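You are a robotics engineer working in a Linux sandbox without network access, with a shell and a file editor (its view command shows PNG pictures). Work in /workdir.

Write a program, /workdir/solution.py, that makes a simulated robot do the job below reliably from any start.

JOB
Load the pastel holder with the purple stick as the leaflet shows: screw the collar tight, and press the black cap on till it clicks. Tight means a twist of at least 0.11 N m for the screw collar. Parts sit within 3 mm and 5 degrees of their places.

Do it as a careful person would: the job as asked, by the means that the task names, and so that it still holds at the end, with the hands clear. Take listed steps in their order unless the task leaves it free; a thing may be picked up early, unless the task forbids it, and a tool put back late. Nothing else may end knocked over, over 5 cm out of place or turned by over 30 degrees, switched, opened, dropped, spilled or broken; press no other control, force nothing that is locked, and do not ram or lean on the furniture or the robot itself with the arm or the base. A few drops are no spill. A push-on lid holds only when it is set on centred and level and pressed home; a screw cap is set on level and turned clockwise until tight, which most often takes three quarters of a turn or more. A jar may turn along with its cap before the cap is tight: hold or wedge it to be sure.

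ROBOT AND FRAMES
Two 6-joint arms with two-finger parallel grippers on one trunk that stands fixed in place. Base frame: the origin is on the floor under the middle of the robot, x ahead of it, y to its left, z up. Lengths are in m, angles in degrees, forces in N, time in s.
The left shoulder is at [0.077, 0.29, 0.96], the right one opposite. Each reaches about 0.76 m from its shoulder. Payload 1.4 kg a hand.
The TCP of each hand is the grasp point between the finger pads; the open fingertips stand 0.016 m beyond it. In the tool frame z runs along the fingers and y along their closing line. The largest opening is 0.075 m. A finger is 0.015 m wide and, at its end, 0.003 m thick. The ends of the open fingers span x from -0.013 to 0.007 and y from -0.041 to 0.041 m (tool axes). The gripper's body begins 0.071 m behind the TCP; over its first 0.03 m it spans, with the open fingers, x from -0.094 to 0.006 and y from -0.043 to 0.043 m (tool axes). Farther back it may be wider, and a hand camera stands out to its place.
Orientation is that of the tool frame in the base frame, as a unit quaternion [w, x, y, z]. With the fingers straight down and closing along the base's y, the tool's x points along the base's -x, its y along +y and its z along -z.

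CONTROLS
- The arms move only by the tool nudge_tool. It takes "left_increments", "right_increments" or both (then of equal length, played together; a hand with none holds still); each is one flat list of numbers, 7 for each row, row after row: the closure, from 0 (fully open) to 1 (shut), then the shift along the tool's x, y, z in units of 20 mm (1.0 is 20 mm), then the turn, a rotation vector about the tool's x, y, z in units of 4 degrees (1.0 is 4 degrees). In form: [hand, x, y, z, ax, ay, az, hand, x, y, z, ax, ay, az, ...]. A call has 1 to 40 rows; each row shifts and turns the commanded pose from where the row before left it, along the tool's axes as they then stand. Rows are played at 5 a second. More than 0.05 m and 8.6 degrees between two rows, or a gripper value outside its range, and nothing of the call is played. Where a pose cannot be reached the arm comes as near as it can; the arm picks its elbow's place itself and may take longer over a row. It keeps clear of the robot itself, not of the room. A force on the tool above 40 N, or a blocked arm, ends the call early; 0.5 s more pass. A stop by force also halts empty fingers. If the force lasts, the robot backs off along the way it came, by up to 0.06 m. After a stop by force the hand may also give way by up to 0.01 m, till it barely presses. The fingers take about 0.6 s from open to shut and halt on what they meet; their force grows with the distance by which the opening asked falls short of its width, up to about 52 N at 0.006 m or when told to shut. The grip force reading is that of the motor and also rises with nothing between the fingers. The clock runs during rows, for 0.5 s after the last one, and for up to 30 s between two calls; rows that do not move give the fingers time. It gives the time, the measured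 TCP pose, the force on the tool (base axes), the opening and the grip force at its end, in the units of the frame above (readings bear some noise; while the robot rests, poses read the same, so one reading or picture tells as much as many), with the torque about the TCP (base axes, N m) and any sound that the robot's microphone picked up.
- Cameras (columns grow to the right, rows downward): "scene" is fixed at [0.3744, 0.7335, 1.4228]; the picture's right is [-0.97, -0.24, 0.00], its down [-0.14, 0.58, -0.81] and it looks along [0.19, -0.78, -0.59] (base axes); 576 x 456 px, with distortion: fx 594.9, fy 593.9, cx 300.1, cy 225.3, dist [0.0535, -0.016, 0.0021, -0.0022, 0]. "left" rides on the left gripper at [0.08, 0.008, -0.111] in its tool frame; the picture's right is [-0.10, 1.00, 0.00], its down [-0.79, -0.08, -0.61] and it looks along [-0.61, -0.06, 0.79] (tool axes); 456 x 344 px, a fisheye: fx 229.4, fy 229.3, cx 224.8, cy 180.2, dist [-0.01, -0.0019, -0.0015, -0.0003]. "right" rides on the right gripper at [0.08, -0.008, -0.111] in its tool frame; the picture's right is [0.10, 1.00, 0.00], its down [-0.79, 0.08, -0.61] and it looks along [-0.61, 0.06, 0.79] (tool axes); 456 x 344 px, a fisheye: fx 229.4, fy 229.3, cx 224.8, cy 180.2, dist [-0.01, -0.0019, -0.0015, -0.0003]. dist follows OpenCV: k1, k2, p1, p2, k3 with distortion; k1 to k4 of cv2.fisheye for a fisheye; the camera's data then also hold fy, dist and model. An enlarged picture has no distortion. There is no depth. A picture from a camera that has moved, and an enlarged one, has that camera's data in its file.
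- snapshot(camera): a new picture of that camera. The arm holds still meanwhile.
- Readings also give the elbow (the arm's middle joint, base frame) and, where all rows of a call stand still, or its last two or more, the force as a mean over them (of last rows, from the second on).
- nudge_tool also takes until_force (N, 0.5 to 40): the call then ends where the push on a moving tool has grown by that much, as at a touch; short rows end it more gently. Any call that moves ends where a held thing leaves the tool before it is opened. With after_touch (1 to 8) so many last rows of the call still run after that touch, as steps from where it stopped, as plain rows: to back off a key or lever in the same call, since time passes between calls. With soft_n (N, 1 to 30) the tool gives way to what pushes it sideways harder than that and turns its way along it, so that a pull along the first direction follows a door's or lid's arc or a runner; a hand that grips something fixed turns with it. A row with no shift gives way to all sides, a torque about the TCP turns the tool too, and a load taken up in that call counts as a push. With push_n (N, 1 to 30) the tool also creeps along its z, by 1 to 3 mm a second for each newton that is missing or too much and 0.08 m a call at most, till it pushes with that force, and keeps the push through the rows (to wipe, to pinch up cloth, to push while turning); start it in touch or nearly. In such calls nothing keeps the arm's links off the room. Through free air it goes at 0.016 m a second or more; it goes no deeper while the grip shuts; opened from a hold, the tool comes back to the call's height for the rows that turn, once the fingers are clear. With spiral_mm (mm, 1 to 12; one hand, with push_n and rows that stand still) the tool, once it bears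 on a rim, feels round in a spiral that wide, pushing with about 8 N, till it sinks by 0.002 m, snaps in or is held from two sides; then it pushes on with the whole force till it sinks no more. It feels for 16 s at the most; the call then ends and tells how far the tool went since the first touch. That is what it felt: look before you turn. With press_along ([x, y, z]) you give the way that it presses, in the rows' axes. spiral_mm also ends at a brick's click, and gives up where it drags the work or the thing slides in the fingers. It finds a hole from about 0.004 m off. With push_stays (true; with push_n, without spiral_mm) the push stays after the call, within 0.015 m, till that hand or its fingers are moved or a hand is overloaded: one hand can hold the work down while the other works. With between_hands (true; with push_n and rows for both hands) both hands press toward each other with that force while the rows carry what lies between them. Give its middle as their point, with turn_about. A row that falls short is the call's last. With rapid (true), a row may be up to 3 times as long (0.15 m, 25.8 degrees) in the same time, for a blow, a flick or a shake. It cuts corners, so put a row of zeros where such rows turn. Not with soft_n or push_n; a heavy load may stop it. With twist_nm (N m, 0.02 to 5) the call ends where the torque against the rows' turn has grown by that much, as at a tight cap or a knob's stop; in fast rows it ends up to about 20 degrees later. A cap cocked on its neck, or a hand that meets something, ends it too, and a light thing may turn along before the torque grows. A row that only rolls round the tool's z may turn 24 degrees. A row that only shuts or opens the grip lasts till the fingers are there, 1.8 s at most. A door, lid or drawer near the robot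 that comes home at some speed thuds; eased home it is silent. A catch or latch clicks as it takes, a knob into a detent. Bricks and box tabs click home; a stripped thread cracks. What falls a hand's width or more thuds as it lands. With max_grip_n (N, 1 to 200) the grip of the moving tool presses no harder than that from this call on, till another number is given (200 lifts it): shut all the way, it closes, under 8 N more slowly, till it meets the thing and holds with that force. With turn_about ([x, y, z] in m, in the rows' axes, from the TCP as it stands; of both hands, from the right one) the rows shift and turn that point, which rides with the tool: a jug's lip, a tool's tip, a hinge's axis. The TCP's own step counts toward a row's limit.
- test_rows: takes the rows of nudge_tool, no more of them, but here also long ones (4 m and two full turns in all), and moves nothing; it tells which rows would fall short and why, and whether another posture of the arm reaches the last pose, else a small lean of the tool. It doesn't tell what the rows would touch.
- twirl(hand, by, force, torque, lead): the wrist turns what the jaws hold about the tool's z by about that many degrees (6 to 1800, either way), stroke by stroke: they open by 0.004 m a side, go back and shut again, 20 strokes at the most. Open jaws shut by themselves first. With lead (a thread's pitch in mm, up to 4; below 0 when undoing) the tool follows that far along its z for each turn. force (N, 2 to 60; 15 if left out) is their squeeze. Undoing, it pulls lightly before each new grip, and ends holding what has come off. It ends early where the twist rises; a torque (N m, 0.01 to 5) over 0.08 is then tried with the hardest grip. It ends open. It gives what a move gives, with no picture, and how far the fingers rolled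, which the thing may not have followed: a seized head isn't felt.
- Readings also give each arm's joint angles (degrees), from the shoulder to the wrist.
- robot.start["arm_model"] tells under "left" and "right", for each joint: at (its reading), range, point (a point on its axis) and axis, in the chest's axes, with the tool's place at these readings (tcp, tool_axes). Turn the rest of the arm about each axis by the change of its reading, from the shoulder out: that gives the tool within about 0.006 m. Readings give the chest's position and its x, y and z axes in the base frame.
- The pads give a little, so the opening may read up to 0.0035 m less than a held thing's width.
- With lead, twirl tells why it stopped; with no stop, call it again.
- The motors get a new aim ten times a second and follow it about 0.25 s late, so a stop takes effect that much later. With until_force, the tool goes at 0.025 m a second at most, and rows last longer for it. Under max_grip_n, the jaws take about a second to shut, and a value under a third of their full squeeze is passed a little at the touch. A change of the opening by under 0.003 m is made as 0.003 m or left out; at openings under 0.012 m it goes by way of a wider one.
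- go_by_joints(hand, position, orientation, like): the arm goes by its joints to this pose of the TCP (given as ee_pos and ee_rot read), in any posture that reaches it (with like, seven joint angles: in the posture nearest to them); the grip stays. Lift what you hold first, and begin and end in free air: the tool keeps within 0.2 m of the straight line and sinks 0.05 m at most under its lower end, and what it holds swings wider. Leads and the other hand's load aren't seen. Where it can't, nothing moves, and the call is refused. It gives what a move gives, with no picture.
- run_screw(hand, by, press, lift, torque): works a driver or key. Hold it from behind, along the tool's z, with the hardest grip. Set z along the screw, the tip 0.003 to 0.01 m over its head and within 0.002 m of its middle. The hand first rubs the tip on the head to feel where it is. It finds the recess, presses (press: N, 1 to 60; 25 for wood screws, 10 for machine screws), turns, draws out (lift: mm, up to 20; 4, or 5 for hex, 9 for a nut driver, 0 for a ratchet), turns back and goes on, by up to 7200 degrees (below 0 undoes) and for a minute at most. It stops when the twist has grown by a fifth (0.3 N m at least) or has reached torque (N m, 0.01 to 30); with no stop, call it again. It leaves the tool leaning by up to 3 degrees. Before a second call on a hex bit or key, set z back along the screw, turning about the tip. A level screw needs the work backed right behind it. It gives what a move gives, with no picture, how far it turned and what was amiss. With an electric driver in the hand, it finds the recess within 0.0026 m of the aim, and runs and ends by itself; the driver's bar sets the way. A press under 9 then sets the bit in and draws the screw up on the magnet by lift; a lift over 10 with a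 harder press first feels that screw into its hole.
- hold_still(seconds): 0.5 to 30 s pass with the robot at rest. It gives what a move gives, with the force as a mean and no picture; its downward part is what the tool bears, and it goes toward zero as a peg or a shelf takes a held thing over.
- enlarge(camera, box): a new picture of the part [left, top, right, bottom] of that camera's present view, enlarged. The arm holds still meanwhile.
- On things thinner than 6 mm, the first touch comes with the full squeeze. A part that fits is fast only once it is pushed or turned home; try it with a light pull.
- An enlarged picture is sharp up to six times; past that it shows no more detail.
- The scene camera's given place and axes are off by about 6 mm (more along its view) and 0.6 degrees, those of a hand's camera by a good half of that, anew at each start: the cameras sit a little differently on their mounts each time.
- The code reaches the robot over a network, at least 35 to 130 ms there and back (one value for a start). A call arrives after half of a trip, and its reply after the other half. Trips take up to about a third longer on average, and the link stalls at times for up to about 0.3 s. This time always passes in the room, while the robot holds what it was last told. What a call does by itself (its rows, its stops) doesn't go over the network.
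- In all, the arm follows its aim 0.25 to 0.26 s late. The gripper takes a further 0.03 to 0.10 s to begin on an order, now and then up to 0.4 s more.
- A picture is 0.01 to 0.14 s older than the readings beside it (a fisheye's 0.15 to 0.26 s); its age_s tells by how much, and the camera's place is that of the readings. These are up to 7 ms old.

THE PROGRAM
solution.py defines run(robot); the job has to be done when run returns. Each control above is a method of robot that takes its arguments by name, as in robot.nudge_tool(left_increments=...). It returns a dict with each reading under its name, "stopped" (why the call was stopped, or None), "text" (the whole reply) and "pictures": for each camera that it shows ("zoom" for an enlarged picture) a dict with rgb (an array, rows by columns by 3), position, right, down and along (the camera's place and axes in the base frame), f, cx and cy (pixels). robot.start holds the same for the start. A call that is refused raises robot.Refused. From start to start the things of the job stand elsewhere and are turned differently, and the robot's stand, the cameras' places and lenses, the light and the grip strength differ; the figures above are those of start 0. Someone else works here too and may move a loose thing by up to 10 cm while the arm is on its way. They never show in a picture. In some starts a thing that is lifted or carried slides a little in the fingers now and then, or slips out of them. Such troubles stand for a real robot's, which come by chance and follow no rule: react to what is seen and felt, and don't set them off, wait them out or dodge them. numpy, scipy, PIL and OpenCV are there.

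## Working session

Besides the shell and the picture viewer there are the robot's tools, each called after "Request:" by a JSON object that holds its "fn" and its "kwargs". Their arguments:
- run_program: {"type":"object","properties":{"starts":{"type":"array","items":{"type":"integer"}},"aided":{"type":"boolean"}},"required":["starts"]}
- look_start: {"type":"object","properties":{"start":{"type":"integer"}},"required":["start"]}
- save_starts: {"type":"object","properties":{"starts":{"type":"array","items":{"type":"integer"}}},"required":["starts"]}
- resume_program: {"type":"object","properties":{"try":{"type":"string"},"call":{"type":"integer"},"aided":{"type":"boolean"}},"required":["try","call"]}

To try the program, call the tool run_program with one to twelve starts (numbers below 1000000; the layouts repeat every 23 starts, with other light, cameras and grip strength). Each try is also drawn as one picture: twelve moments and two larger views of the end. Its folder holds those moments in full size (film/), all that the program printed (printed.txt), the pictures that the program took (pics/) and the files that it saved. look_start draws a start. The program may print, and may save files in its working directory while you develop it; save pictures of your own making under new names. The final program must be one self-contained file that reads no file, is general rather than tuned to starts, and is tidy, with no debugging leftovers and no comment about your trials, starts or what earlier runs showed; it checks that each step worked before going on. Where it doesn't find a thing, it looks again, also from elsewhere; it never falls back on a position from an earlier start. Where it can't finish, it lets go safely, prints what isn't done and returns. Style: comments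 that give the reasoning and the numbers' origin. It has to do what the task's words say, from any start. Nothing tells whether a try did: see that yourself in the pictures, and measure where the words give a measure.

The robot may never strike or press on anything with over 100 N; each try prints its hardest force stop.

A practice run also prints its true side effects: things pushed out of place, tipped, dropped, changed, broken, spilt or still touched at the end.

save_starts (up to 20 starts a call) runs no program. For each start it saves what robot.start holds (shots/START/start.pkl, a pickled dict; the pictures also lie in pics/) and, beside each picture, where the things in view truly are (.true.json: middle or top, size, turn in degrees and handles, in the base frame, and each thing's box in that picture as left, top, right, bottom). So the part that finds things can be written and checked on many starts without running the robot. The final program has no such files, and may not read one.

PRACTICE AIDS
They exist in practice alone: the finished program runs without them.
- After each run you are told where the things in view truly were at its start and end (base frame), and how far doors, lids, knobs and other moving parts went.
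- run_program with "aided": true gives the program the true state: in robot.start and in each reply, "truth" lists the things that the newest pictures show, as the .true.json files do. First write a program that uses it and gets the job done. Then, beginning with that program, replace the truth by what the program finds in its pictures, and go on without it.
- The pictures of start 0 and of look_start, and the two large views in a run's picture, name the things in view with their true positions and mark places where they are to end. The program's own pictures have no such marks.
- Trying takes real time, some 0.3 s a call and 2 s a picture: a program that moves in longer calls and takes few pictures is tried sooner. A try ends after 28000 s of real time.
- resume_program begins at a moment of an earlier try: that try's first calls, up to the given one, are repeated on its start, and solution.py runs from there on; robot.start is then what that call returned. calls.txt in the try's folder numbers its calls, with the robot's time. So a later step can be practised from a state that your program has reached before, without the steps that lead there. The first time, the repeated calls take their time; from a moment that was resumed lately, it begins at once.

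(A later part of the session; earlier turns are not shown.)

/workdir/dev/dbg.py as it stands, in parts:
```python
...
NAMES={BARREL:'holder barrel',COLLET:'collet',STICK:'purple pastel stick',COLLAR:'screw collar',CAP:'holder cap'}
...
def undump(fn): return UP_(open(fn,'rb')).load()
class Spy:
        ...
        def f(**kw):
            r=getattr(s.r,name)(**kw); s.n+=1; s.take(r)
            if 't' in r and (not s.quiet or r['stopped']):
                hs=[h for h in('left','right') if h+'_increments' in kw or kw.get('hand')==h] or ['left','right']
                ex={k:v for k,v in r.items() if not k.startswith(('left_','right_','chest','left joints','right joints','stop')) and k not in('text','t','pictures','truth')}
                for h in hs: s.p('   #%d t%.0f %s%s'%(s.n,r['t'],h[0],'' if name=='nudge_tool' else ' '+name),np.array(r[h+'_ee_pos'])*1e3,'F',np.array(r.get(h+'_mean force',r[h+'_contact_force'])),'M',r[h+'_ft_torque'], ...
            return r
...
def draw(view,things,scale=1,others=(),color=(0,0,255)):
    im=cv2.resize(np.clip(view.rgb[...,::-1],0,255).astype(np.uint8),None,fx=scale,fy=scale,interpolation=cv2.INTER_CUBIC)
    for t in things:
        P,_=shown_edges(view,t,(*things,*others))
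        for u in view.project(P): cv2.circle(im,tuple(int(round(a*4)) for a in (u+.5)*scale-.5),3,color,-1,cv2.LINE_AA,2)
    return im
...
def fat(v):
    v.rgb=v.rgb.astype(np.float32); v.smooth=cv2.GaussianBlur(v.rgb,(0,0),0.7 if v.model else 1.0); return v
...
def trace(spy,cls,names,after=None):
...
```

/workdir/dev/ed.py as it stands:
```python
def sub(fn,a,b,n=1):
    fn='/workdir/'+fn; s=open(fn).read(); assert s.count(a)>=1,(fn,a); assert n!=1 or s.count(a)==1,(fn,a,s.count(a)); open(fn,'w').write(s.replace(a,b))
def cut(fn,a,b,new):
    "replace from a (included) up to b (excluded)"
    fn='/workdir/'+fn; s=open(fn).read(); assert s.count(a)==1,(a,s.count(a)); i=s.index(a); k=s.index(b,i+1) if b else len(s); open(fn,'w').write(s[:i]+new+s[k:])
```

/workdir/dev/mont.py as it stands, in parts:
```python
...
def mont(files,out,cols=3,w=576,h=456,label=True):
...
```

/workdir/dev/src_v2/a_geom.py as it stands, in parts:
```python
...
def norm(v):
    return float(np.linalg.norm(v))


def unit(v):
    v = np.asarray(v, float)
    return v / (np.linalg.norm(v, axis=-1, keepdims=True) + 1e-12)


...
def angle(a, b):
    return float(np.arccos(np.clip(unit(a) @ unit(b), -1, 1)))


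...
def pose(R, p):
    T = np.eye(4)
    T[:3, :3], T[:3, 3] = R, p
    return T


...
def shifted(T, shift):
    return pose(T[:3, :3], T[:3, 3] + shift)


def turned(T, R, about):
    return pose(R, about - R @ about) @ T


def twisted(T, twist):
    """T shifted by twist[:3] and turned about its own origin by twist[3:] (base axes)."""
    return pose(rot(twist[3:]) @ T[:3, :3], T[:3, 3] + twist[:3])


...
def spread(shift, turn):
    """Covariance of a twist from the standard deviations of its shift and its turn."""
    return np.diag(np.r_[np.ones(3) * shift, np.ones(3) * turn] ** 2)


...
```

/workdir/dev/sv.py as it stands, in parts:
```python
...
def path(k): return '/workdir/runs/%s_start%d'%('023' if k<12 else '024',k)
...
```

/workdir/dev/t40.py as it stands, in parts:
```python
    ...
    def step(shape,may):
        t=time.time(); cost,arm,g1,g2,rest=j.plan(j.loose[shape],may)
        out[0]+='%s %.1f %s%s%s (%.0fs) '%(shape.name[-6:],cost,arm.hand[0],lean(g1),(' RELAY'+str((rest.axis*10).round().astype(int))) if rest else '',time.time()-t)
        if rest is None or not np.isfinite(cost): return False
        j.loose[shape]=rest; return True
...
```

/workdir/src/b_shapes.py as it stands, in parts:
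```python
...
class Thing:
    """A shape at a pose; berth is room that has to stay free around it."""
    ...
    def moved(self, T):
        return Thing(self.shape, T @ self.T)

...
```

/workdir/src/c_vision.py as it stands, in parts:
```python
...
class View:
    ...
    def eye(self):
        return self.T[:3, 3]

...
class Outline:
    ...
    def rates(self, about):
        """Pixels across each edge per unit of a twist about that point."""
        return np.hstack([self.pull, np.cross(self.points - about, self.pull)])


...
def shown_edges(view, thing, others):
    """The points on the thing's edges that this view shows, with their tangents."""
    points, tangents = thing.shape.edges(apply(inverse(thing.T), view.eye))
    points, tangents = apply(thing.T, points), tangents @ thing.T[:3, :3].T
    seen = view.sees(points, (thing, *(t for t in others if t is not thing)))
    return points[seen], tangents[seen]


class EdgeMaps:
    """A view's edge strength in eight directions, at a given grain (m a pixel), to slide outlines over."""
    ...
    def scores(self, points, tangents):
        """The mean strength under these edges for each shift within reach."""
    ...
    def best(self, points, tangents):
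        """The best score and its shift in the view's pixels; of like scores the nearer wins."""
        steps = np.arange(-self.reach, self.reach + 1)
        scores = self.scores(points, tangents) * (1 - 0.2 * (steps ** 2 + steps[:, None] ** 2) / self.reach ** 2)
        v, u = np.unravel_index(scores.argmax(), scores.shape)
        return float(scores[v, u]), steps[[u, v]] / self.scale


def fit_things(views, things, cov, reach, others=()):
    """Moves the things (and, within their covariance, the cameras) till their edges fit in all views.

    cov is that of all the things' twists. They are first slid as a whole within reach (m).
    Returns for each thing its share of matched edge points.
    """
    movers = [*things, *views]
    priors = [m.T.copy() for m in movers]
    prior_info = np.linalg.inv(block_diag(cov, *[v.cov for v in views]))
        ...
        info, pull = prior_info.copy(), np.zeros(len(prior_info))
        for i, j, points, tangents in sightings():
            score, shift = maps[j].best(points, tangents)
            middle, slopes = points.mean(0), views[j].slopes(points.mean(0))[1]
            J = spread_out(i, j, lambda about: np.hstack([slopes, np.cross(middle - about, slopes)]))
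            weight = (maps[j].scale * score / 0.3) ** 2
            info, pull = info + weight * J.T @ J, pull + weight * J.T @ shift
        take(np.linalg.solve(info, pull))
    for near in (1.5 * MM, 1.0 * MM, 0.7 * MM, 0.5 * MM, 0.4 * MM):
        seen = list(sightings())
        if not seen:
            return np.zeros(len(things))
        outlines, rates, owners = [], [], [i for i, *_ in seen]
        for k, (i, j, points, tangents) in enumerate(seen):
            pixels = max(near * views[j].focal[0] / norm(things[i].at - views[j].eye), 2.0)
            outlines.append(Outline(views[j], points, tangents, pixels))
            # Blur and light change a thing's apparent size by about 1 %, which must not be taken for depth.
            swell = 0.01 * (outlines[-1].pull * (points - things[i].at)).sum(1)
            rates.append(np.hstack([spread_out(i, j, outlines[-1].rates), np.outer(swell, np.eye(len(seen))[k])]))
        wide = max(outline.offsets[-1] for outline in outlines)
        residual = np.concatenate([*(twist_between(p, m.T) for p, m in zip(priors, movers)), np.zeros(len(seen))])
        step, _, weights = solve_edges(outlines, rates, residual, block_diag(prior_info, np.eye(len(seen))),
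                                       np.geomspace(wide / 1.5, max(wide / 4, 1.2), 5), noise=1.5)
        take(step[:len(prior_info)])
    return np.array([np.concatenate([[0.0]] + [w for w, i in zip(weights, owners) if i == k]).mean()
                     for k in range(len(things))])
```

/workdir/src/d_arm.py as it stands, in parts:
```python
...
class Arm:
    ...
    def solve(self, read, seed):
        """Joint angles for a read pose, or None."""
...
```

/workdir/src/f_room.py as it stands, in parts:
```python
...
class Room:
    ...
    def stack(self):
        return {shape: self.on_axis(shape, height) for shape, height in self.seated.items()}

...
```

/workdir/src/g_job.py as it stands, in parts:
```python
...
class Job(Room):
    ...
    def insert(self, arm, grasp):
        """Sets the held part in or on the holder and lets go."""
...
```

```bash
cd /workdir; for s in 23 44 24; do echo == $s; grep -n -A22 "> seat_of collet" runs/033_start$s/log.txt | grep -v "   #" | head -24 | cut -c1-170; done; cat dev/mont.py dev/t67.py
```

```text
== 23
186:> seat_of collet #114
189-  CAL right wood_step 96 99 chi 8.5 [-0.5 -1.  -0. ] [-0.2  0.3 -0.2]
190-  FIT 11 [25.2 55.3]
191-        collet[625.7 108.7 848.5][ 6.8 -2.5 99.7] true [617. 100. 851.] 0
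192-        barrel[620.4 112.6 800.2][  0.2  -0.  100. ] true [617. 100. 800.] 0
193-  FIT 12 [29.6 57.1]
194-        collet[622.3 111.3 850.9][ 23.7 -13.3  96.2] true [617. 100. 851.] 0
195-        barrel[620.3 112.8 800.8][ -0.4  -0.1 100. ] true [617. 100. 800.] 0
196-  FIT 13 [18.6 71.8]
197-        collet[622.  111.7 863.9][-5.3  3.1 99.8] true [617. 100. 851.] 0
198-        barrel[621.9 111.8 799.3][ -0.3  -0.  100. ] true [617. 100. 800.] 0
199-< seat_of (None, None) cpu 0.6
200-   TRUE collet [617. 100. 851.] y-35 t0 | stick [651. 210. 775.] y-68 t0 | collar [ 517. -136.  760.] y-56 t16 | cap [485. -55. 762.] y-4 t90 | barrel [617. 100. 800.
201-< sits False cpu 0.6
202-   TRUE collet [617. 100. 851.] y-35 t0 | stick [651. 210. 775.] y-68 t0 | collar [ 517. -136.  760.] y-56 t16 | cap [485. -55. 762.] y-4 t90 | barrel [617. 100. 800.
203-> track_board #119
204-  CAL scene wood_step 86 88 chi 0.0 [-0.1 -0.1  0. ] [-0. -0.  0.]
205-  < board_shift T[-0.1  0.2  0. ] z[  0.   0. 100.] x[100.  -0.   0.] cpu 0.0
206-< track_board None cpu 0.0
207-> search 0.3600 #120
== 44
206:> seat_of collet #120
209-  CAL left wood_step 72 102 chi 6.8 [-1.4  0.4 -3.3] [ 0.6  0.7 -0.1]
210-  FIT 11 [41.3 68.4]
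211-        collet[581.1  15.8 850.7][-4.2  6.3 99.7] true [567.   0. 851.] 0
212-        barrel[580.6  16.1 799. ][  0.1   0.1 100. ] true [567.   0. 800.] 0
213-  FIT 12 [40.2 72.5]
214-        collet[580.5  15.6 851.8][-7.4  2.1 99.7] true [567.   0. 851.] 0
215-        barrel[580.   15.7 799.6][  0.2   0.2 100. ] true [567.   0. 800.] 0
216-  FIT 13 [19.  72.9]
217-        collet[580.1  15.  864.9][  1.  -2. 100.] true [567.   0. 851.] 0
218-        barrel[579.6  15.4 800.1][  0.2   0.2 100. ] true [567.   0. 800.] 0
219-< seat_of (None, None) cpu 0.6
220-   TRUE collet [567.   0. 851.] y-45 t0 | stick [508. 164. 775.] y144 t0 | collar [ 522. -210.  763.] y84 t0 | cap [ 407. -103.  754.] y143 t90 | barrel [567.   0. 80
221-< sits False cpu 0.6
222-   TRUE collet [567.   0. 851.] y-45 t0 | stick [508. 164. 775.] y144 t0 | collar [ 522. -210.  763.] y84 t0 | cap [ 407. -103.  754.] y143 t90 | barrel [567.   0. 80
223-> track_board #125
224-  CAL scene wood_step 108 110 chi 0.0 [0.9 0.3 0. ] [-0.  -0.  -0.1]
225-  < board_shift T[ 0.2 -0.9  0. ] z[  0.   0. 100.] x[100.    0.2   0. ] cpu 0.0
226-< track_board None cpu 0.0
227-> search 0.3600 #126
== 24
323:> seat_of collet #174
326-  CAL right wood_step 98 100 chi 10.4 [ 0.7  0.4 -0.2] [ 0.3 -0.1 -0.1]
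327-  FIT 29 [42.8 61.1]
328-        collet[482.6  87.6 850.6][ 3.4 -2.  99.9] true [467. 101. 851.] 0
329-        barrel[483.5  87.2 798.8][ -0.9   0.5 100. ] true [467. 101. 800.] 0
330-  FIT 30 [47.1 64.3]
331-        collet[480.7  88.7 852.6][  0.8   0.7 100. ] true [467. 101. 851.] 0
332-        barrel[483.6  87.2 798.6][ -0.8   0.4 100. ] true [467. 101. 800.] 0
333-  FIT 31 [26.3 72.4]
334-        collet[482.4  87.6 865. ][  0.6  -1.3 100. ] true [467. 101. 851.] 0
335-        barrel[483.   87.6 799.9][ -0.6   0.3 100. ] true [467. 101. 800.] 0
336-  vote 0.0
337-< seat_of (collet[480.7  88.7 852.6][  0.8   0.7 100. ], 0.0541) cpu 0.7
338-   TRUE collet [467. 101. 851.] y96 t0 | stick [488. 288. 775.] y94 t0 | collar [344.  58. 763.] y62 t0 | cap [ 420. -149.  754.] y-132 t90 | barrel [467. 101. 800.] 
339-< sits False cpu 0.7
340-   TRUE collet [467. 101. 851.] y96 t0 | stick [488. 288. 775.] y94 t0 | collar [344.  58. 763.] y62 t0 | cap [ 420. -149.  754.] y-132 t90 | barrel [467. 101. 800.] 
341-> track_board #179
342-  CAL scene wood_step 146 149 chi 0.0 [-0.3 -0.4 -0. ] [0. 0. 0.]
343-  < board_shift T[-0.1  0.4  0. ] z[  0.   0. 100.] x[100.  -0.   0.] cpu 0.0
344-< track_board None cpu 0.0
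345-> plan collet[480.7  88.7 852.6][  0.8   0.7 100. ] True #180
import sys,numpy as np,cv2
def mont(files,out,cols=3,w=576,h=456,label=True):
    ims=[]
    for f in files:
        im=cv2.imread(f) if isinstance(f,str) else f
        s=min(w/im.shape[1],h/im.shape[0])
        im=cv2.resize(im,None,fx=s,fy=s,interpolation=cv2.INTER_AREA if s<1 else cv2.INTER_CUBIC)
        c=np.zeros((h,w,3),np.uint8); c[:min(h,im.shape[0]),:min(w,im.shape[1])]=im[:h,:w]
        if label and isinstance(f,str): cv2.putText(c,f.split('/')[-1][:-4],(5,15),0,0.5,(0,0,255),1)
        ims.append(c)
    while len(ims)%cols: ims.append(ims[0]*0)
    cv2.imwrite(out,np.vstack([np.hstack(ims[i:i+cols]) for i in range(0,len(ims),cols)]))
if __name__=='__main__':
    mont(sys.argv[4:],'/workdir/dev/out/m.png',int(sys.argv[1]),int(sys.argv[2]),int(sys.argv[3]))
from dbg import *
from multiprocessing import Pool
cv2.setNumThreads(1)
def one(f):
    views,things,cov,reach,others,truth=undump(f); views=[fat(v) for v in views]
    sh=fit_things(views,things,cov,reach,others)
    p,b=things[0],things[1]; tp,tb=truth[NAMES[p.shape]],truth[NAMES[b.shape]]
    e=(p.at-b.at)-(np.array(tp['centre'])-tb['centre'])
    return f[18:-4],p.shape.name.split()[-1],sh[0],e*1e3,angle(p.axis,UP)/DEG,tp['tilt'],np.sqrt(cov[3,3]+cov[4,4]+cov[5,5])/DEG
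if __name__=='__main__':
    files=[f for f in sorted(glob.glob('/workdir/runs/%s_*/fit*.pkl'%sys.argv[1])) if not('030_start21' in f and 29<=int(f[-7:-4])<=79)]
    R=Pool(2).map(one,files)
    good=[r for r in R if norm(r[3])<2.2 and abs(r[4]-r[5])<3]
    print(len(R),'good',len(good),'shares of good',np.quantile([r[2] for r in good],[0,.05,.25,.5])*100)
    for r in R:
        if not(norm(r[3])<2.2 and abs(r[4]-r[5])<3) and (r[2]>.38 or len(sys.argv)>2): print(r[0],r[1],'%.2f'%r[2],r[3],'tilt %.0f true %.0f sd %.0f'%r[4:])
```

```bash
cd /workdir; python dev/mont.py 1 1120 400 runs/033_start23/fit011.jpg runs/033_start44/fit011.jpg runs/033_start24/fit030.jpg; sed -n '/> fit collet/,/> seat_of collet/p' runs/033_start24/log.txt | grep -v "   #" | grep -E "^(>|<|PRINT)|FIT|collet" | cut -c1-150 | head -70
```

```text
> fit collet #68
> track_board #68
< track_board None cpu 0.0
> plan collet[405.9 -51.4 762. ][  0.    0.1 100. ] True #69
< plan (0.0047, right, T[-3.7 -3.1 14.3] z[ 46.6  39.1 -79.3] x[-60.8 -51.  -60.9], T[-3.7 -3.1 14.3] z[ 46.6  39.1 -79.3] x[-60.8 -51.  -60.9], None)
> take right collet[405.9 -51.4 762. ][  0.    0.1 100. ] T[-3.7 -3.1 14.3] z[ 46.6  39.1 -79.3] x[-60.8 -51.  -60.9] #69
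> confirm right collet[405.9 -51.4 762. ][  0.    0.1 100. ] #72
  REFIT 5 collet[407.2 -50.  760.3][ -0.1   0.1 100. ] (19.9251, 0.4884)
< confirm collet[407.2 -50.  760.3][ -0.1   0.1 100. ] cpu 0.1
> confirm right collet[407.2 -50.  760.3][ -0.1   0.1 100. ] #74
  REFIT 6 collet[405.9 -50.7 761.4][ -0.    0.1 100. ] (40.2423, 0.5954)
< confirm collet[405.9 -50.7 761.4][ -0.    0.1 100. ] cpu 0.1
< take None cpu 0.3
> insert right T[-3.7 -3.1 14.3] z[ 46.6  39.1 -79.3] x[-60.8 -51.  -60.9] #82
> gauge right (barrel[483.   88.  800.5][  0.   0. 100.]) #88
  FIT 7 [49.8 75.4]
        collet[484.2  86.4 891.6][  0.2   2.2 100. ] true [468.  96. 892.] 1
  FIT 8 [50.2 75.2]
        collet[484.3  86.5 891.6][  0.4   2.1 100. ] true [468.  96. 892.] 1
  FIT 9 [20.2 65.6]
        collet[485.1  87.  881.5][ 5.7  6.1 99.6] true [468.  96. 892.] 1
  FIT 10 [21.8 70.1]
        collet[484.3  86.2 864.5][ -0.6  -0.6 100. ] true [468.  96. 892.] 1
  FIT 11 [49.8 75.1]
        collet[484.3  86.4 891.5][  0.4   1.7 100. ] true [468.  96. 892.] 1
< gauge True cpu 0.7
> gauge right (barrel[483.7  89.8 799.1][ -0.3   0.3 100. ]) #91
  FIT 12 [26.5 66.6]
        collet[484.6  88.6 871.3][10.5  9.8 99. ] true [466.  98. 875.] 1
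  FIT 13 [24.9 74.4]
        collet[483.6  87.7 871.2][17.  16.  97.2] true [466.  98. 875.] 1
  FIT 14 [21.3 74.6]
        collet[483.2  87.2 863. ][11.7 11.7 98.6] true [466.  98. 875.] 1
  FIT 15 [18.6 74.9]
        collet[485.9  89.4 843.8][  0.   -0.4 100. ] true [466.  98. 875.] 1
  FIT 16 [20.3 61.2]
        collet[487.4  90.9 869.4][50.4 42.9 75. ] true [466.  98. 875.] 1
< gauge False cpu 0.7
> gauge right (barrel[483.7  89.8 799.1][ -0.3   0.3 100. ]) #99
  FIT 17 [23.7 59.4]
        collet[485.2  91.6 873. ][18.9 16.5 96.8] true [468. 101. 877.] 2
  FIT 18 [25.6 60.3]
        collet[485.9  92.2 872.3][16.5 14.7 97.5] true [468. 101. 877.] 2
  FIT 19 [29.8 74.6]
        collet[484.4  90.3 863.1][ -0.2  -2.2 100. ] true [468. 101. 877.] 2
  FIT 20 [25.9 73.4]
        collet[484.   90.5 860.7][  0.2  -0.3 100. ] true [468. 101. 877.] 2
  FIT 21 [22.6 62.9]
        collet[486.7  92.7 871.4][58.3 49.8 64.2] true [468. 101. 877.] 2
< gauge False cpu 0.8
PRINT the collet is not seen as it should be in the fingers
> recover #101
> lay_aside right #106
> lay right collet[373. -92. 762.][  0.   0. 100.] T[-4.2 -2.4 14.3] z[ 52.7  30.4 -79.3] x[-68.7 -39.7 -60.9] #106
< lay None cpu 0.2
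< lay_aside None cpu 0.3
< recover None cpu 0.5
> fit collet #117
> track_board #117
< track_board None cpu 0.0
> inspect (collet) [373. -92. 762.] #118
  REC 22 (75.0996, 0.5671, collet[365.7 -96.9 761. ][  0.9   0.6 100. ])
< inspect None cpu 1.5
   LOOSE (stick[504.4 276.7 775.5][ -0.1  -0.1 100. ], cap[ 436.  -160.7  753.3][-97.1  24.   -0. ], collar[359.   45.5 763.5][ -0.2  -0.  100. ], col
> plan collet[365.4 -97.  762. ][  0.1   0.  100. ] True #126
< plan (0.0046, left, T[-3.1  3.7 14.3] z[ 39.1 -46.6 -79.3] x[-51.   60.8 -60.9], T[-4.2  2.4 14.3] z[ 52.7 -30.4 -79.3] x[-68.7  39.7 -60.9], None) 
> take left collet[365.4 -97.  762. ][  0.1   0.  100. ] T[-3.1  3.7 14.3] z[ 39.1 -46.6 -79.3] x[-51.   60.8 -60.9] #126
> confirm left collet[365.4 -97.  762. ][  0.1   0.  100. ] #131
  REFIT 23 collet[366.6 -98.5 760.6][  0.   0. 100.] (46.8440, 0.6776)
< confirm collet[366.6 -98.5 760.6][  0.   0. 100.] cpu 0.1
```

View /workdir/dev/out/m.png

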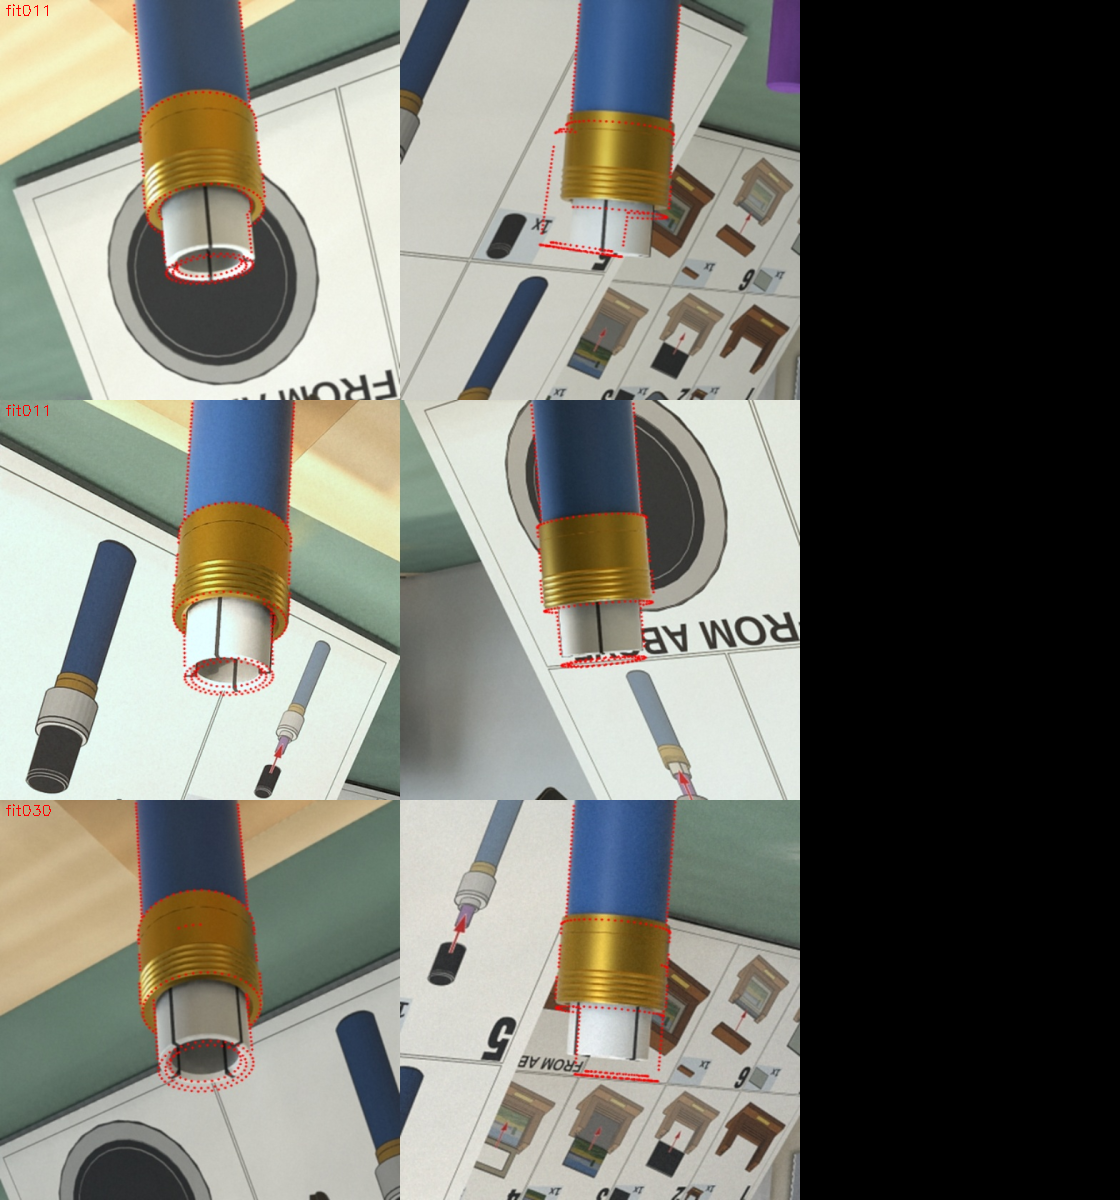

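```bash
cd /workdir; python dev/mont.py 1 1120 480 runs/033_start24/fit007.jpg runs/033_start24/fit012.jpg; python dev/t67.py 033 all | cut -c1-120 | head -70
```

```text
254 good 209 shares of good [43.3 54.1 64.  72. ]
start23/fit011 collet 0.27 [ 4.5 -3.3 -2. ] tilt 4 true 0 sd 5
start23/fit012 collet 0.32 [ 2.  -1.3 -1. ] tilt 18 true 0 sd 14
start23/fit013 collet 0.19 [-0.  -0.1 13.8] tilt 4 true 0 sd 14
start24/fit009 collet 0.22 [  1.    1.8 -11. ] tilt 5 true 1 sd 6
start24/fit010 collet 0.22 [  0.6   1.4 -27.8] tilt 1 true 1 sd 6
start24/fit012 collet 0.27 [ 2.2  2.5 -3.3] tilt 8 true 1 sd 4
start24/fit013 collet 0.25 [ 1.6  1.9 -3.2] tilt 15 true 1 sd 6
start24/fit014 collet 0.20 [  0.6   0.9 -11. ] tilt 10 true 1 sd 6
start24/fit015 collet 0.19 [  3.2   2.8 -30.8] tilt 2 true 1 sd 6
start24/fit016 collet 0.21 [ 5.   4.7 -6.5] tilt 42 true 1 sd 12
start24/fit017 collet 0.25 [ 0.3  1.5 -4.7] tilt 14 true 2 sd 4
start24/fit018 collet 0.23 [ 1.   2.2 -5.3] tilt 15 true 2 sd 6
start24/fit019 collet 0.31 [ -0.3   0.5 -12.8] tilt 1 true 2 sd 6
start24/fit020 collet 0.24 [  0.2   1.4 -16. ] tilt 0 true 2 sd 6
start24/fit021 collet 0.22 [ 2.5  3.3 -5.5] tilt 50 true 2 sd 12
start24/fit030 collet 0.47 [-2.9  1.6  3.1] tilt 1 true 0 sd 14
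start24/fit031 collet 0.25 [-0.5 -0.  14.2] tilt 2 true 0 sd 14
start26/fit007 collet 0.47 [ 0.9  1.9 -1.4] tilt 1 true 1 sd 4
start26/fit008 collet 0.46 [ 0.9  1.9 -1.3] tilt 1 true 1 sd 6
start26/fit009 collet 0.19 [  5.6   5.9 -12.5] tilt 2 true 1 sd 6
start26/fit010 collet 0.16 [  1.1   2.  -16.7] tilt 4 true 1 sd 6
start26/fit011 collet 0.46 [ 0.9  2.  -1.3] tilt 1 true 1 sd 12
start27/fit030 collar 0.12 [ 51.1 172.7  97.9] tilt 2 true 180 sd 5
start27/fit031 collar 0.12 [ 58.5 172.4 114.3] tilt 1 true 180 sd 14
start27/fit032 collar 0.22 [ 64.1 172.5 118.5] tilt 6 true 180 sd 14
start33/fit012 collet 0.20 [-0.  -0.2 13.4] tilt 0 true 0 sd 14
start33/fit028 collar 0.16 [ 5.5  2.3 13.7] tilt 18 true 0 sd 14
start36/fit009 collet 0.33 [-0.5 -0.2 -4.9] tilt 0 true 0 sd 6
start36/fit010 collet 0.21 [  1.   -1.7 -28.7] tilt 1 true 0 sd 6
start36/fit023 collar 0.23 [-3.2 -2.4 19.8] tilt 4 true 2 sd 4
start39/fit039 cap 0.19 [ 88.9 140.1 126.4] tilt 1 true 90 sd 5
start39/fit040 cap 0.12 [ 88.9 137.7 134.1] tilt 4 true 90 sd 14
start39/fit041 cap 0.14 [ 89.3 137.5 135. ] tilt 5 true 90 sd 14
start44/fit011 collet 0.43 [-0.1 -0.5  0.5] tilt 4 true 0 sd 5
start44/fit012 collet 0.40 [ 0.6 -0.2  1.1] tilt 5 true 0 sd 14
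start44/fit013 collet 0.23 [ 0.6 -0.5 14.4] tilt 2 true 0 sd 14
start45/fit038 cap 0.50 [-7.2 -0.7 20.3] tilt 1 true 2 sd 4
start45/fit039 cap 0.25 [ 3.7  4.5 10.4] tilt 6 true 2 sd 6
start45/fit040 cap 0.17 [ 0.4  2.2 13.3] tilt 12 true 2 sd 6
start45/fit041 cap 0.17 [0.1 2.9 5.2] tilt 18 true 2 sd 6
start45/fit042 cap 0.50 [-7.5 -0.7 20.1] tilt 1 true 2 sd 12
start45/fit043 cap 0.76 [-5.2  0.1  2.9] tilt 2 true 2 sd 4
start45/fit047 cap 0.18 [557.7 311.  875.6] tilt 2 true 90 sd 5
start45/fit048 cap 0.27 [560.  310.5 880.8] tilt 1 true 90 sd 14
start45/fit049 cap 0.19 [553.6 316.8 888.8] tilt 6 true 90 sd 14
```

View /workdir/dev/out/m.png

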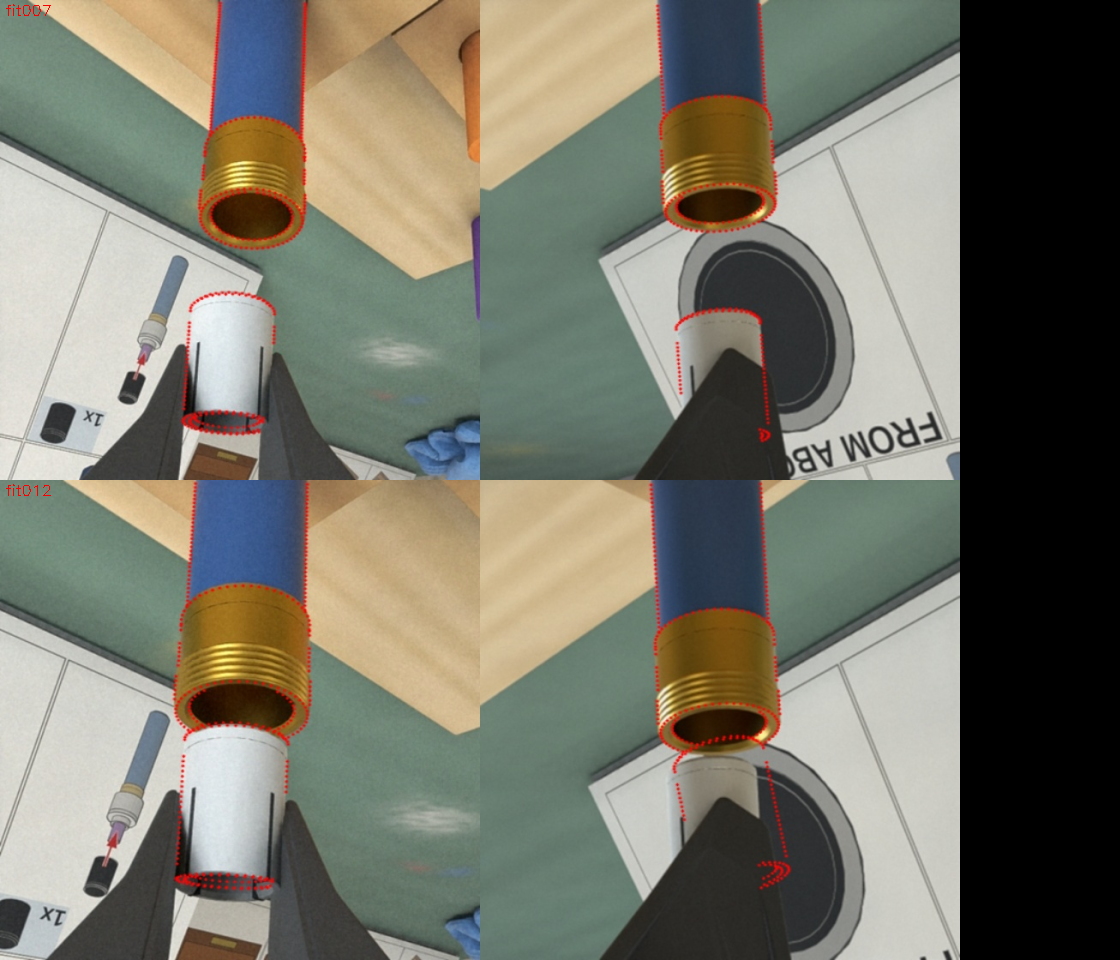

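```bash
cd /workdir; cp -r src dev/src_v3; cat dev/ed.py; cat > /tmp/e1.py <<'EOF'
import sys; sys.path.insert(0,'/workdir/dev')
from ed import *
cut('src/c_vision.py','def fit_things(views','    for near in (1.5','''def fit_things(views, things, cov, reach, expected=None):
    """Moves the things (and, within their covariance, the cameras) till their edges fit in all views.

    cov is that of all the things' twists from the expected poses (of things and cameras; their
    present ones if left out). The things are first slid as a whole within reach (m).
    Returns for each thing its share of matched edge points.
    """
    movers = [*things, *views]
    expected = expected or [m.T for m in movers]
    prior_info = np.linalg.inv(block_diag(cov, *[v.cov for v in views]))

    def sightings():
        for j, view in enumerate(views):
            for i, thing in enumerate(things):
                points, tangents = shown_edges(view, thing, things)
                if len(points) >= 12:
                    yield i, j, points, tangents

    def spread_out(i, j, rates):
        J = np.zeros((len(rates(views[j].eye)), len(movers), 6))
        J[:, i], J[:, len(things) + j] = rates(things[i].at), -rates(views[j].eye)
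        return J.reshape(len(J), -1)

    def take(step):
        for m, twist in zip(movers, step.reshape(-1, 6)):
            m.T = twisted(m.T, twist)

    if reach:
        info, pull = prior_info.copy(), np.zeros(len(prior_info))
        for j, view in enumerate(views):
            points, tangents = map(np.vstack, zip(*[shown_edges(view, thing, things) for thing in things]))
            if len(points) >= 12:
                maps = EdgeMaps(view, things[0].at, reach)
                score, shift = maps.best(points, tangents)
                middle, slopes = points.mean(0), view.slopes(points.mean(0))[1]
                J = spread_out(0, j, lambda about: np.hstack([slopes, np.cross(middle - about, slopes)]))
                weight = (maps.scale * score / 0.3) ** 2
                info, pull = info + weight * J.T @ J, pull + weight * J.T @ shift
        take(np.linalg.solve(info, pull))
''')
sub('src/c_vision.py','zip(priors, movers)','zip(expected, movers)')
open('src/c_vision.py','a').write('''

def slide(maps, part, cov, others):
    """The part shifted, within three standard deviations, to where all views together show its edges best."""
    variances, axes = np.linalg.eigh(cov[:3, :3])
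    sds = np.sqrt(variances)
    steps = np.stack(np.meshgrid(*[np.arange(-3, 3, 0.5 * MM / sd) for sd in sds]), -1).reshape(-1, 3)
    steps = steps[(steps ** 2).sum(1) < 9]
    shifts, total = steps * sds @ axes.T, np.zeros(len(steps))
    for edge_maps in maps:
        points, tangents = shown_edges(edge_maps.view, part, others)
        if len(points) >= 12:
            pixels = shifts @ edge_maps.view.slopes(points.mean(0))[1].T * edge_maps.scale
            u, v = np.clip(np.round(pixels).astype(int) + edge_maps.reach, 0, 2 * edge_maps.reach).T
            total += edge_maps.scores(points, tangents)[v, u] * np.sqrt(len(points))
    return part.moved(pose(np.eye(3), shifts[np.argmax(total * (1 - 0.03 * (steps ** 2).sum(1)))]))


def fit_on_stack(views, stack, guesses):
    """Fits the holder's parts, then one more part near them. Returns its share of matched edge points, and it.

    The guesses (part, covariance) are tried till one fits well.
    """
    # The parts stray together with the barrel's foot, and each a little within its play.
    foot = stack[0].end(-1)
    ride = np.vstack([np.block([[np.eye(3), np.cross(np.eye(3), t.at - foot).T], [np.zeros((3, 3)), np.eye(3)]])
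                      for t in stack])
    play = [spread(0.3 * MM, (1.5 if t.shape is STICK else 0.5) * DEG) for t in stack]
    stack_cov = ride @ spread(3 * MM, 1.0 * DEG) @ ride.T + block_diag(*play)
    movers = [*stack, *views]
    expected = [m.T for m in movers]
    for view in views:
        view.screens.append(guesses[0][0])
    fit_things(views, stack, stack_cov, 0.01)
    for view in views:
        view.screens.pop()
    maps = [EdgeMaps(view, guesses[0][0].at, 0.018) for view in views]
    start, fits = [m.T for m in movers], []
    for guess, cov in guesses:
        part = slide(maps, guess, cov, stack)
        share = fit_things(views, [part, *stack], block_diag(cov, stack_cov), 0, [guess.T, *expected])[0]
        fits.append((share, part, [m.T for m in movers]))
        for mover, T in zip(movers, start):
            mover.T = T
        if share > 0.55:
            break
    share, part, end = max(fits, key=lambda fit: fit[0])
    for mover, T in zip(movers, end):
        mover.T = T
    return share, part
''')
EOF
python /tmp/e1.py; cat > dev/t68.py <<'EOF'
from dbg import *
from multiprocessing import Pool
cv2.setNumThreads(1)
def guesses_for(part,cov,stack):
    sd=np.sqrt(np.trace(cov[3:6,3:6]))/DEG
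    if abs(sd-np.sqrt(18))<.01:
        w,V=np.linalg.eigh(cov[:3,:3]); y=V[:,0]; x=unit(np.cross(y,UP)); z=np.cross(x,y); R=np.array([x,y,z]).T; R=block_diag(R,R)
        return 'g',[(Thing(part.shape,turned(shifted(part.T,-slide*MM*UP),rot(y*tilt*DEG),part.at)),R@spread(np.array(sh)*MM,np.array([1,tsd,1])*DEG)@R.T)
                    for slide,tilt,sh,tsd in ((0,0,(2.5,1.2,2.5),4),(9,0,(3,1.2,5),6),(3,9,(4,1.2,5),6),(3,-9,(4,1.2,5),6))]
    if abs(sd-np.sqrt(27))<.01:
        return 's',[(Thing(part.shape,shifted(part.T,h*MM*UP)),spread(np.array(sh)*MM,t*DEG)) for h,sh,t in ((0,(3,3,2),3),(10,(3,3,4),8))]
    return None,None
def one(f):
    views,things,cov,reach,others,truth=undump(f); kind,G=guesses_for(things[0],cov,things[1:])
    if not kind: return None
    views=[fat(v) for v in views]; t=time.process_time()
    sh,p=fit_on_stack(views,things[1:],G); b=things[1]
    tp,tb=truth[NAMES[p.shape]],truth[NAMES[b.shape]]
    e=(p.at-b.at)-(np.array(tp['centre'])-tb['centre'])
    if len(sys.argv)>3: cv2.imwrite('out/%s.jpg'%f[18:-4].replace('/','_'),np.hstack([cv2.resize(draw(v,[p,*things[1:]]),(560,560)) for v in views]))
    return f[14:-4],kind+' '+p.shape.name.split()[-1],sh,e*1e3,angle(p.axis,UP)/DEG,tp['tilt'],time.process_time()-t
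if __name__=='__main__':
    files=[f for f in sorted(glob.glob('/workdir/runs/%s_*/fit*.pkl'%sys.argv[1])) if not('030_start21' in f and 29<=int(f[-7:-4])<=79)]
    R=[r for r in Pool(2).map(one,files) if r]
    ok=lambda r:norm(r[3])<2.2 and abs(r[4]-r[5])<3
    good=[r for r in R if ok(r)]
    print(len(R),'good',len(good),'shares of good',np.quantile([r[2] for r in good],[0,.05,.25,.5])*100,'cpu',np.mean([r[6] for r in R]))
    for r in R:
        if not ok(r) or r[2]<.52: print(r[0],r[1],'%.2f'%r[2],r[3],'tilt %.0f true %.0f'%r[4:6],'ok' if ok(r) else '')
EOF
cd dev; python t68.py '03[03]'
```

```text
def sub(fn,a,b,n=1):
    fn='/workdir/'+fn; s=open(fn).read(); assert s.count(a)>=1,(fn,a); assert n!=1 or s.count(a)==1,(fn,a,s.count(a)); open(fn,'w').write(s.replace(a,b))
def cut(fn,a,b,new):
    "replace from a (included) up to b (excluded)"
    fn='/workdir/'+fn; s=open(fn).read(); assert s.count(a)==1,(a,s.count(a)); i=s.index(a); k=s.index(b,i+1) if b else len(s); open(fn,'w').write(s[:i]+new+s[k:])
393 good 374 shares of good [46.5 55.7 63.3 70.5] cpu 0.2625618225725191
030_start12/fit013 g collet 0.48 [ 0.9  0.1 -0.2] tilt 0 true 0 ok
030_start16/fit043 g cap 0.49 [-3.6 -0.6 -3.8] tilt 1 true 23 
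030_start16/fit048 g cap 0.48 [-3.5 -2.4 -1.2] tilt 7 true 22 
030_start16/fit053 g cap 0.39 [ -0.5  -3.8 -19.8] tilt 1 true 15 
030_start16/fit058 g cap 0.40 [ -1.7   3.5 -20.8] tilt 2 true 14 
030_start16/fit063 s cap 0.21 [111.9  24.  120.4] tilt 1 true 0 
030_start18/fit035 g cap 0.74 [-0.5  2.6  0.4] tilt 1 true 1 
030_start18/fit036 g cap 0.73 [-0.2  2.3  1. ] tilt 0 true 1 
030_start18/fit038 g cap 0.68 [ 0.2  2.4 -0.3] tilt 1 true 1 
030_start21/fit013 g stick 0.76 [-0.4  0.   3.9] tilt 2 true 2 
030_start6/fit007 g collet 0.48 [ 0.7  0.5 -0.2] tilt 1 true 1 ok
030_start6/fit030 s cap 0.20 [108.9 177.4 127.5] tilt 0 true 90 
033_start24/fit007 g collet 0.50 [-0.3  0.7  0.4] tilt 1 true 1 ok
033_start24/fit012 g collet 0.49 [ 0.   0.2 -0.2] tilt 1 true 1 ok
033_start24/fit017 g collet 0.50 [-0.6  0.7 -0. ] tilt 0 true 2 ok
033_start27/fit030 s collar 0.23 [ 60.6 171.1 118.5] tilt 1 true 180 
033_start31/fit017 g stick 0.76 [-0.6 -0.3  6.5] tilt 1 true 1 
033_start33/fit026 s collar 0.50 [-0.4  0.1 -1.1] tilt 1 true 0 ok
033_start37/fit009 g collet 0.47 [ 0.9 -0.5 -0.5] tilt 0 true 1 ok
033_start39/fit011 g collet 0.65 [-0.1  0.1 -2.7] tilt 1 true 0 
033_start39/fit013 s collet 0.49 [-3.5  2.3  2.3] tilt 1 true 0 
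033_start39/fit039 s cap 0.19 [ 88.3 139.7 125.5] tilt 1 true 90 
033_start44/fit011 s collet 0.44 [-3.3 -2.1  2. ] tilt 0 true 0 
033_start45/fit038 g cap 0.45 [ 5.5  1.  18.2] tilt 1 true 2 
033_start45/fit043 g cap 0.77 [-18.1  -2.2   9.5] tilt 2 true 2 
033_start45/fit047 s cap 0.26 [556.8 312.  882.2] tilt 3 true 90 
```

```bash
cd /workdir/dev; cat > t69.py <<'EOF'
import sys; A=sys.argv[1:]; sys.argv=['',0,0,0]
from t68 import *
from mont import mont
for a in A: print(one('/workdir/runs/%s.pkl'%a))
mont(['out/%s.jpg'%a[4:].replace('/','_') for a in A],'out/m.png',2,760,380)
EOF
python t69.py 030_start18/fit035 030_start21/fit013 033_start31/fit017 033_start39/fit011 033_start39/fit013 033_start44/fit011 030_start16/fit043 033_start45/fit043
```

```text
('030_start18/fit035', 'g cap', np.float64(0.7418444898880696), array([-0.5,  2.6,  0.4]), 0.9351544675289211, 1, 0.427028089)
('030_start21/fit013', 'g stick', np.float64(0.7553155212493118), array([-0.4,  0. ,  3.9]), 1.9136182111322535, 2, 0.3060729900000001)
('033_start31/fit017', 'g stick', np.float64(0.7564760059894174), array([-0.6, -0.3,  6.5]), 0.8391915986994817, 1, 0.31910187999999984)
('033_start39/fit011', 'g collet', np.float64(0.6479616468074982), array([-0.1,  0.1, -2.7]), 0.60889756892319, 0, 0.16418072000000028)
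('033_start39/fit013', 's collet', np.float64(0.488110589469514), array([-3.5,  2.3,  2.3]), 0.5197703217509212, 0, 0.22553094000000007)
('033_start44/fit011', 's collet', np.float64(0.43573622755636165), array([-3.3, -2.1,  2. ]), 0.36900400416262347, 0, 0.21702755000000007)
('030_start16/fit043', 'g cap', np.float64(0.4866508472580004), array([-3.6, -0.6, -3.8]), 0.950416046597288, 23, 0.69794161)
('033_start45/fit043', 'g cap', np.float64(0.7704994144020562), array([-18.1,  -2.2,   9.5]), 2.420538688182997, 2, 0.40682863000000014)
```

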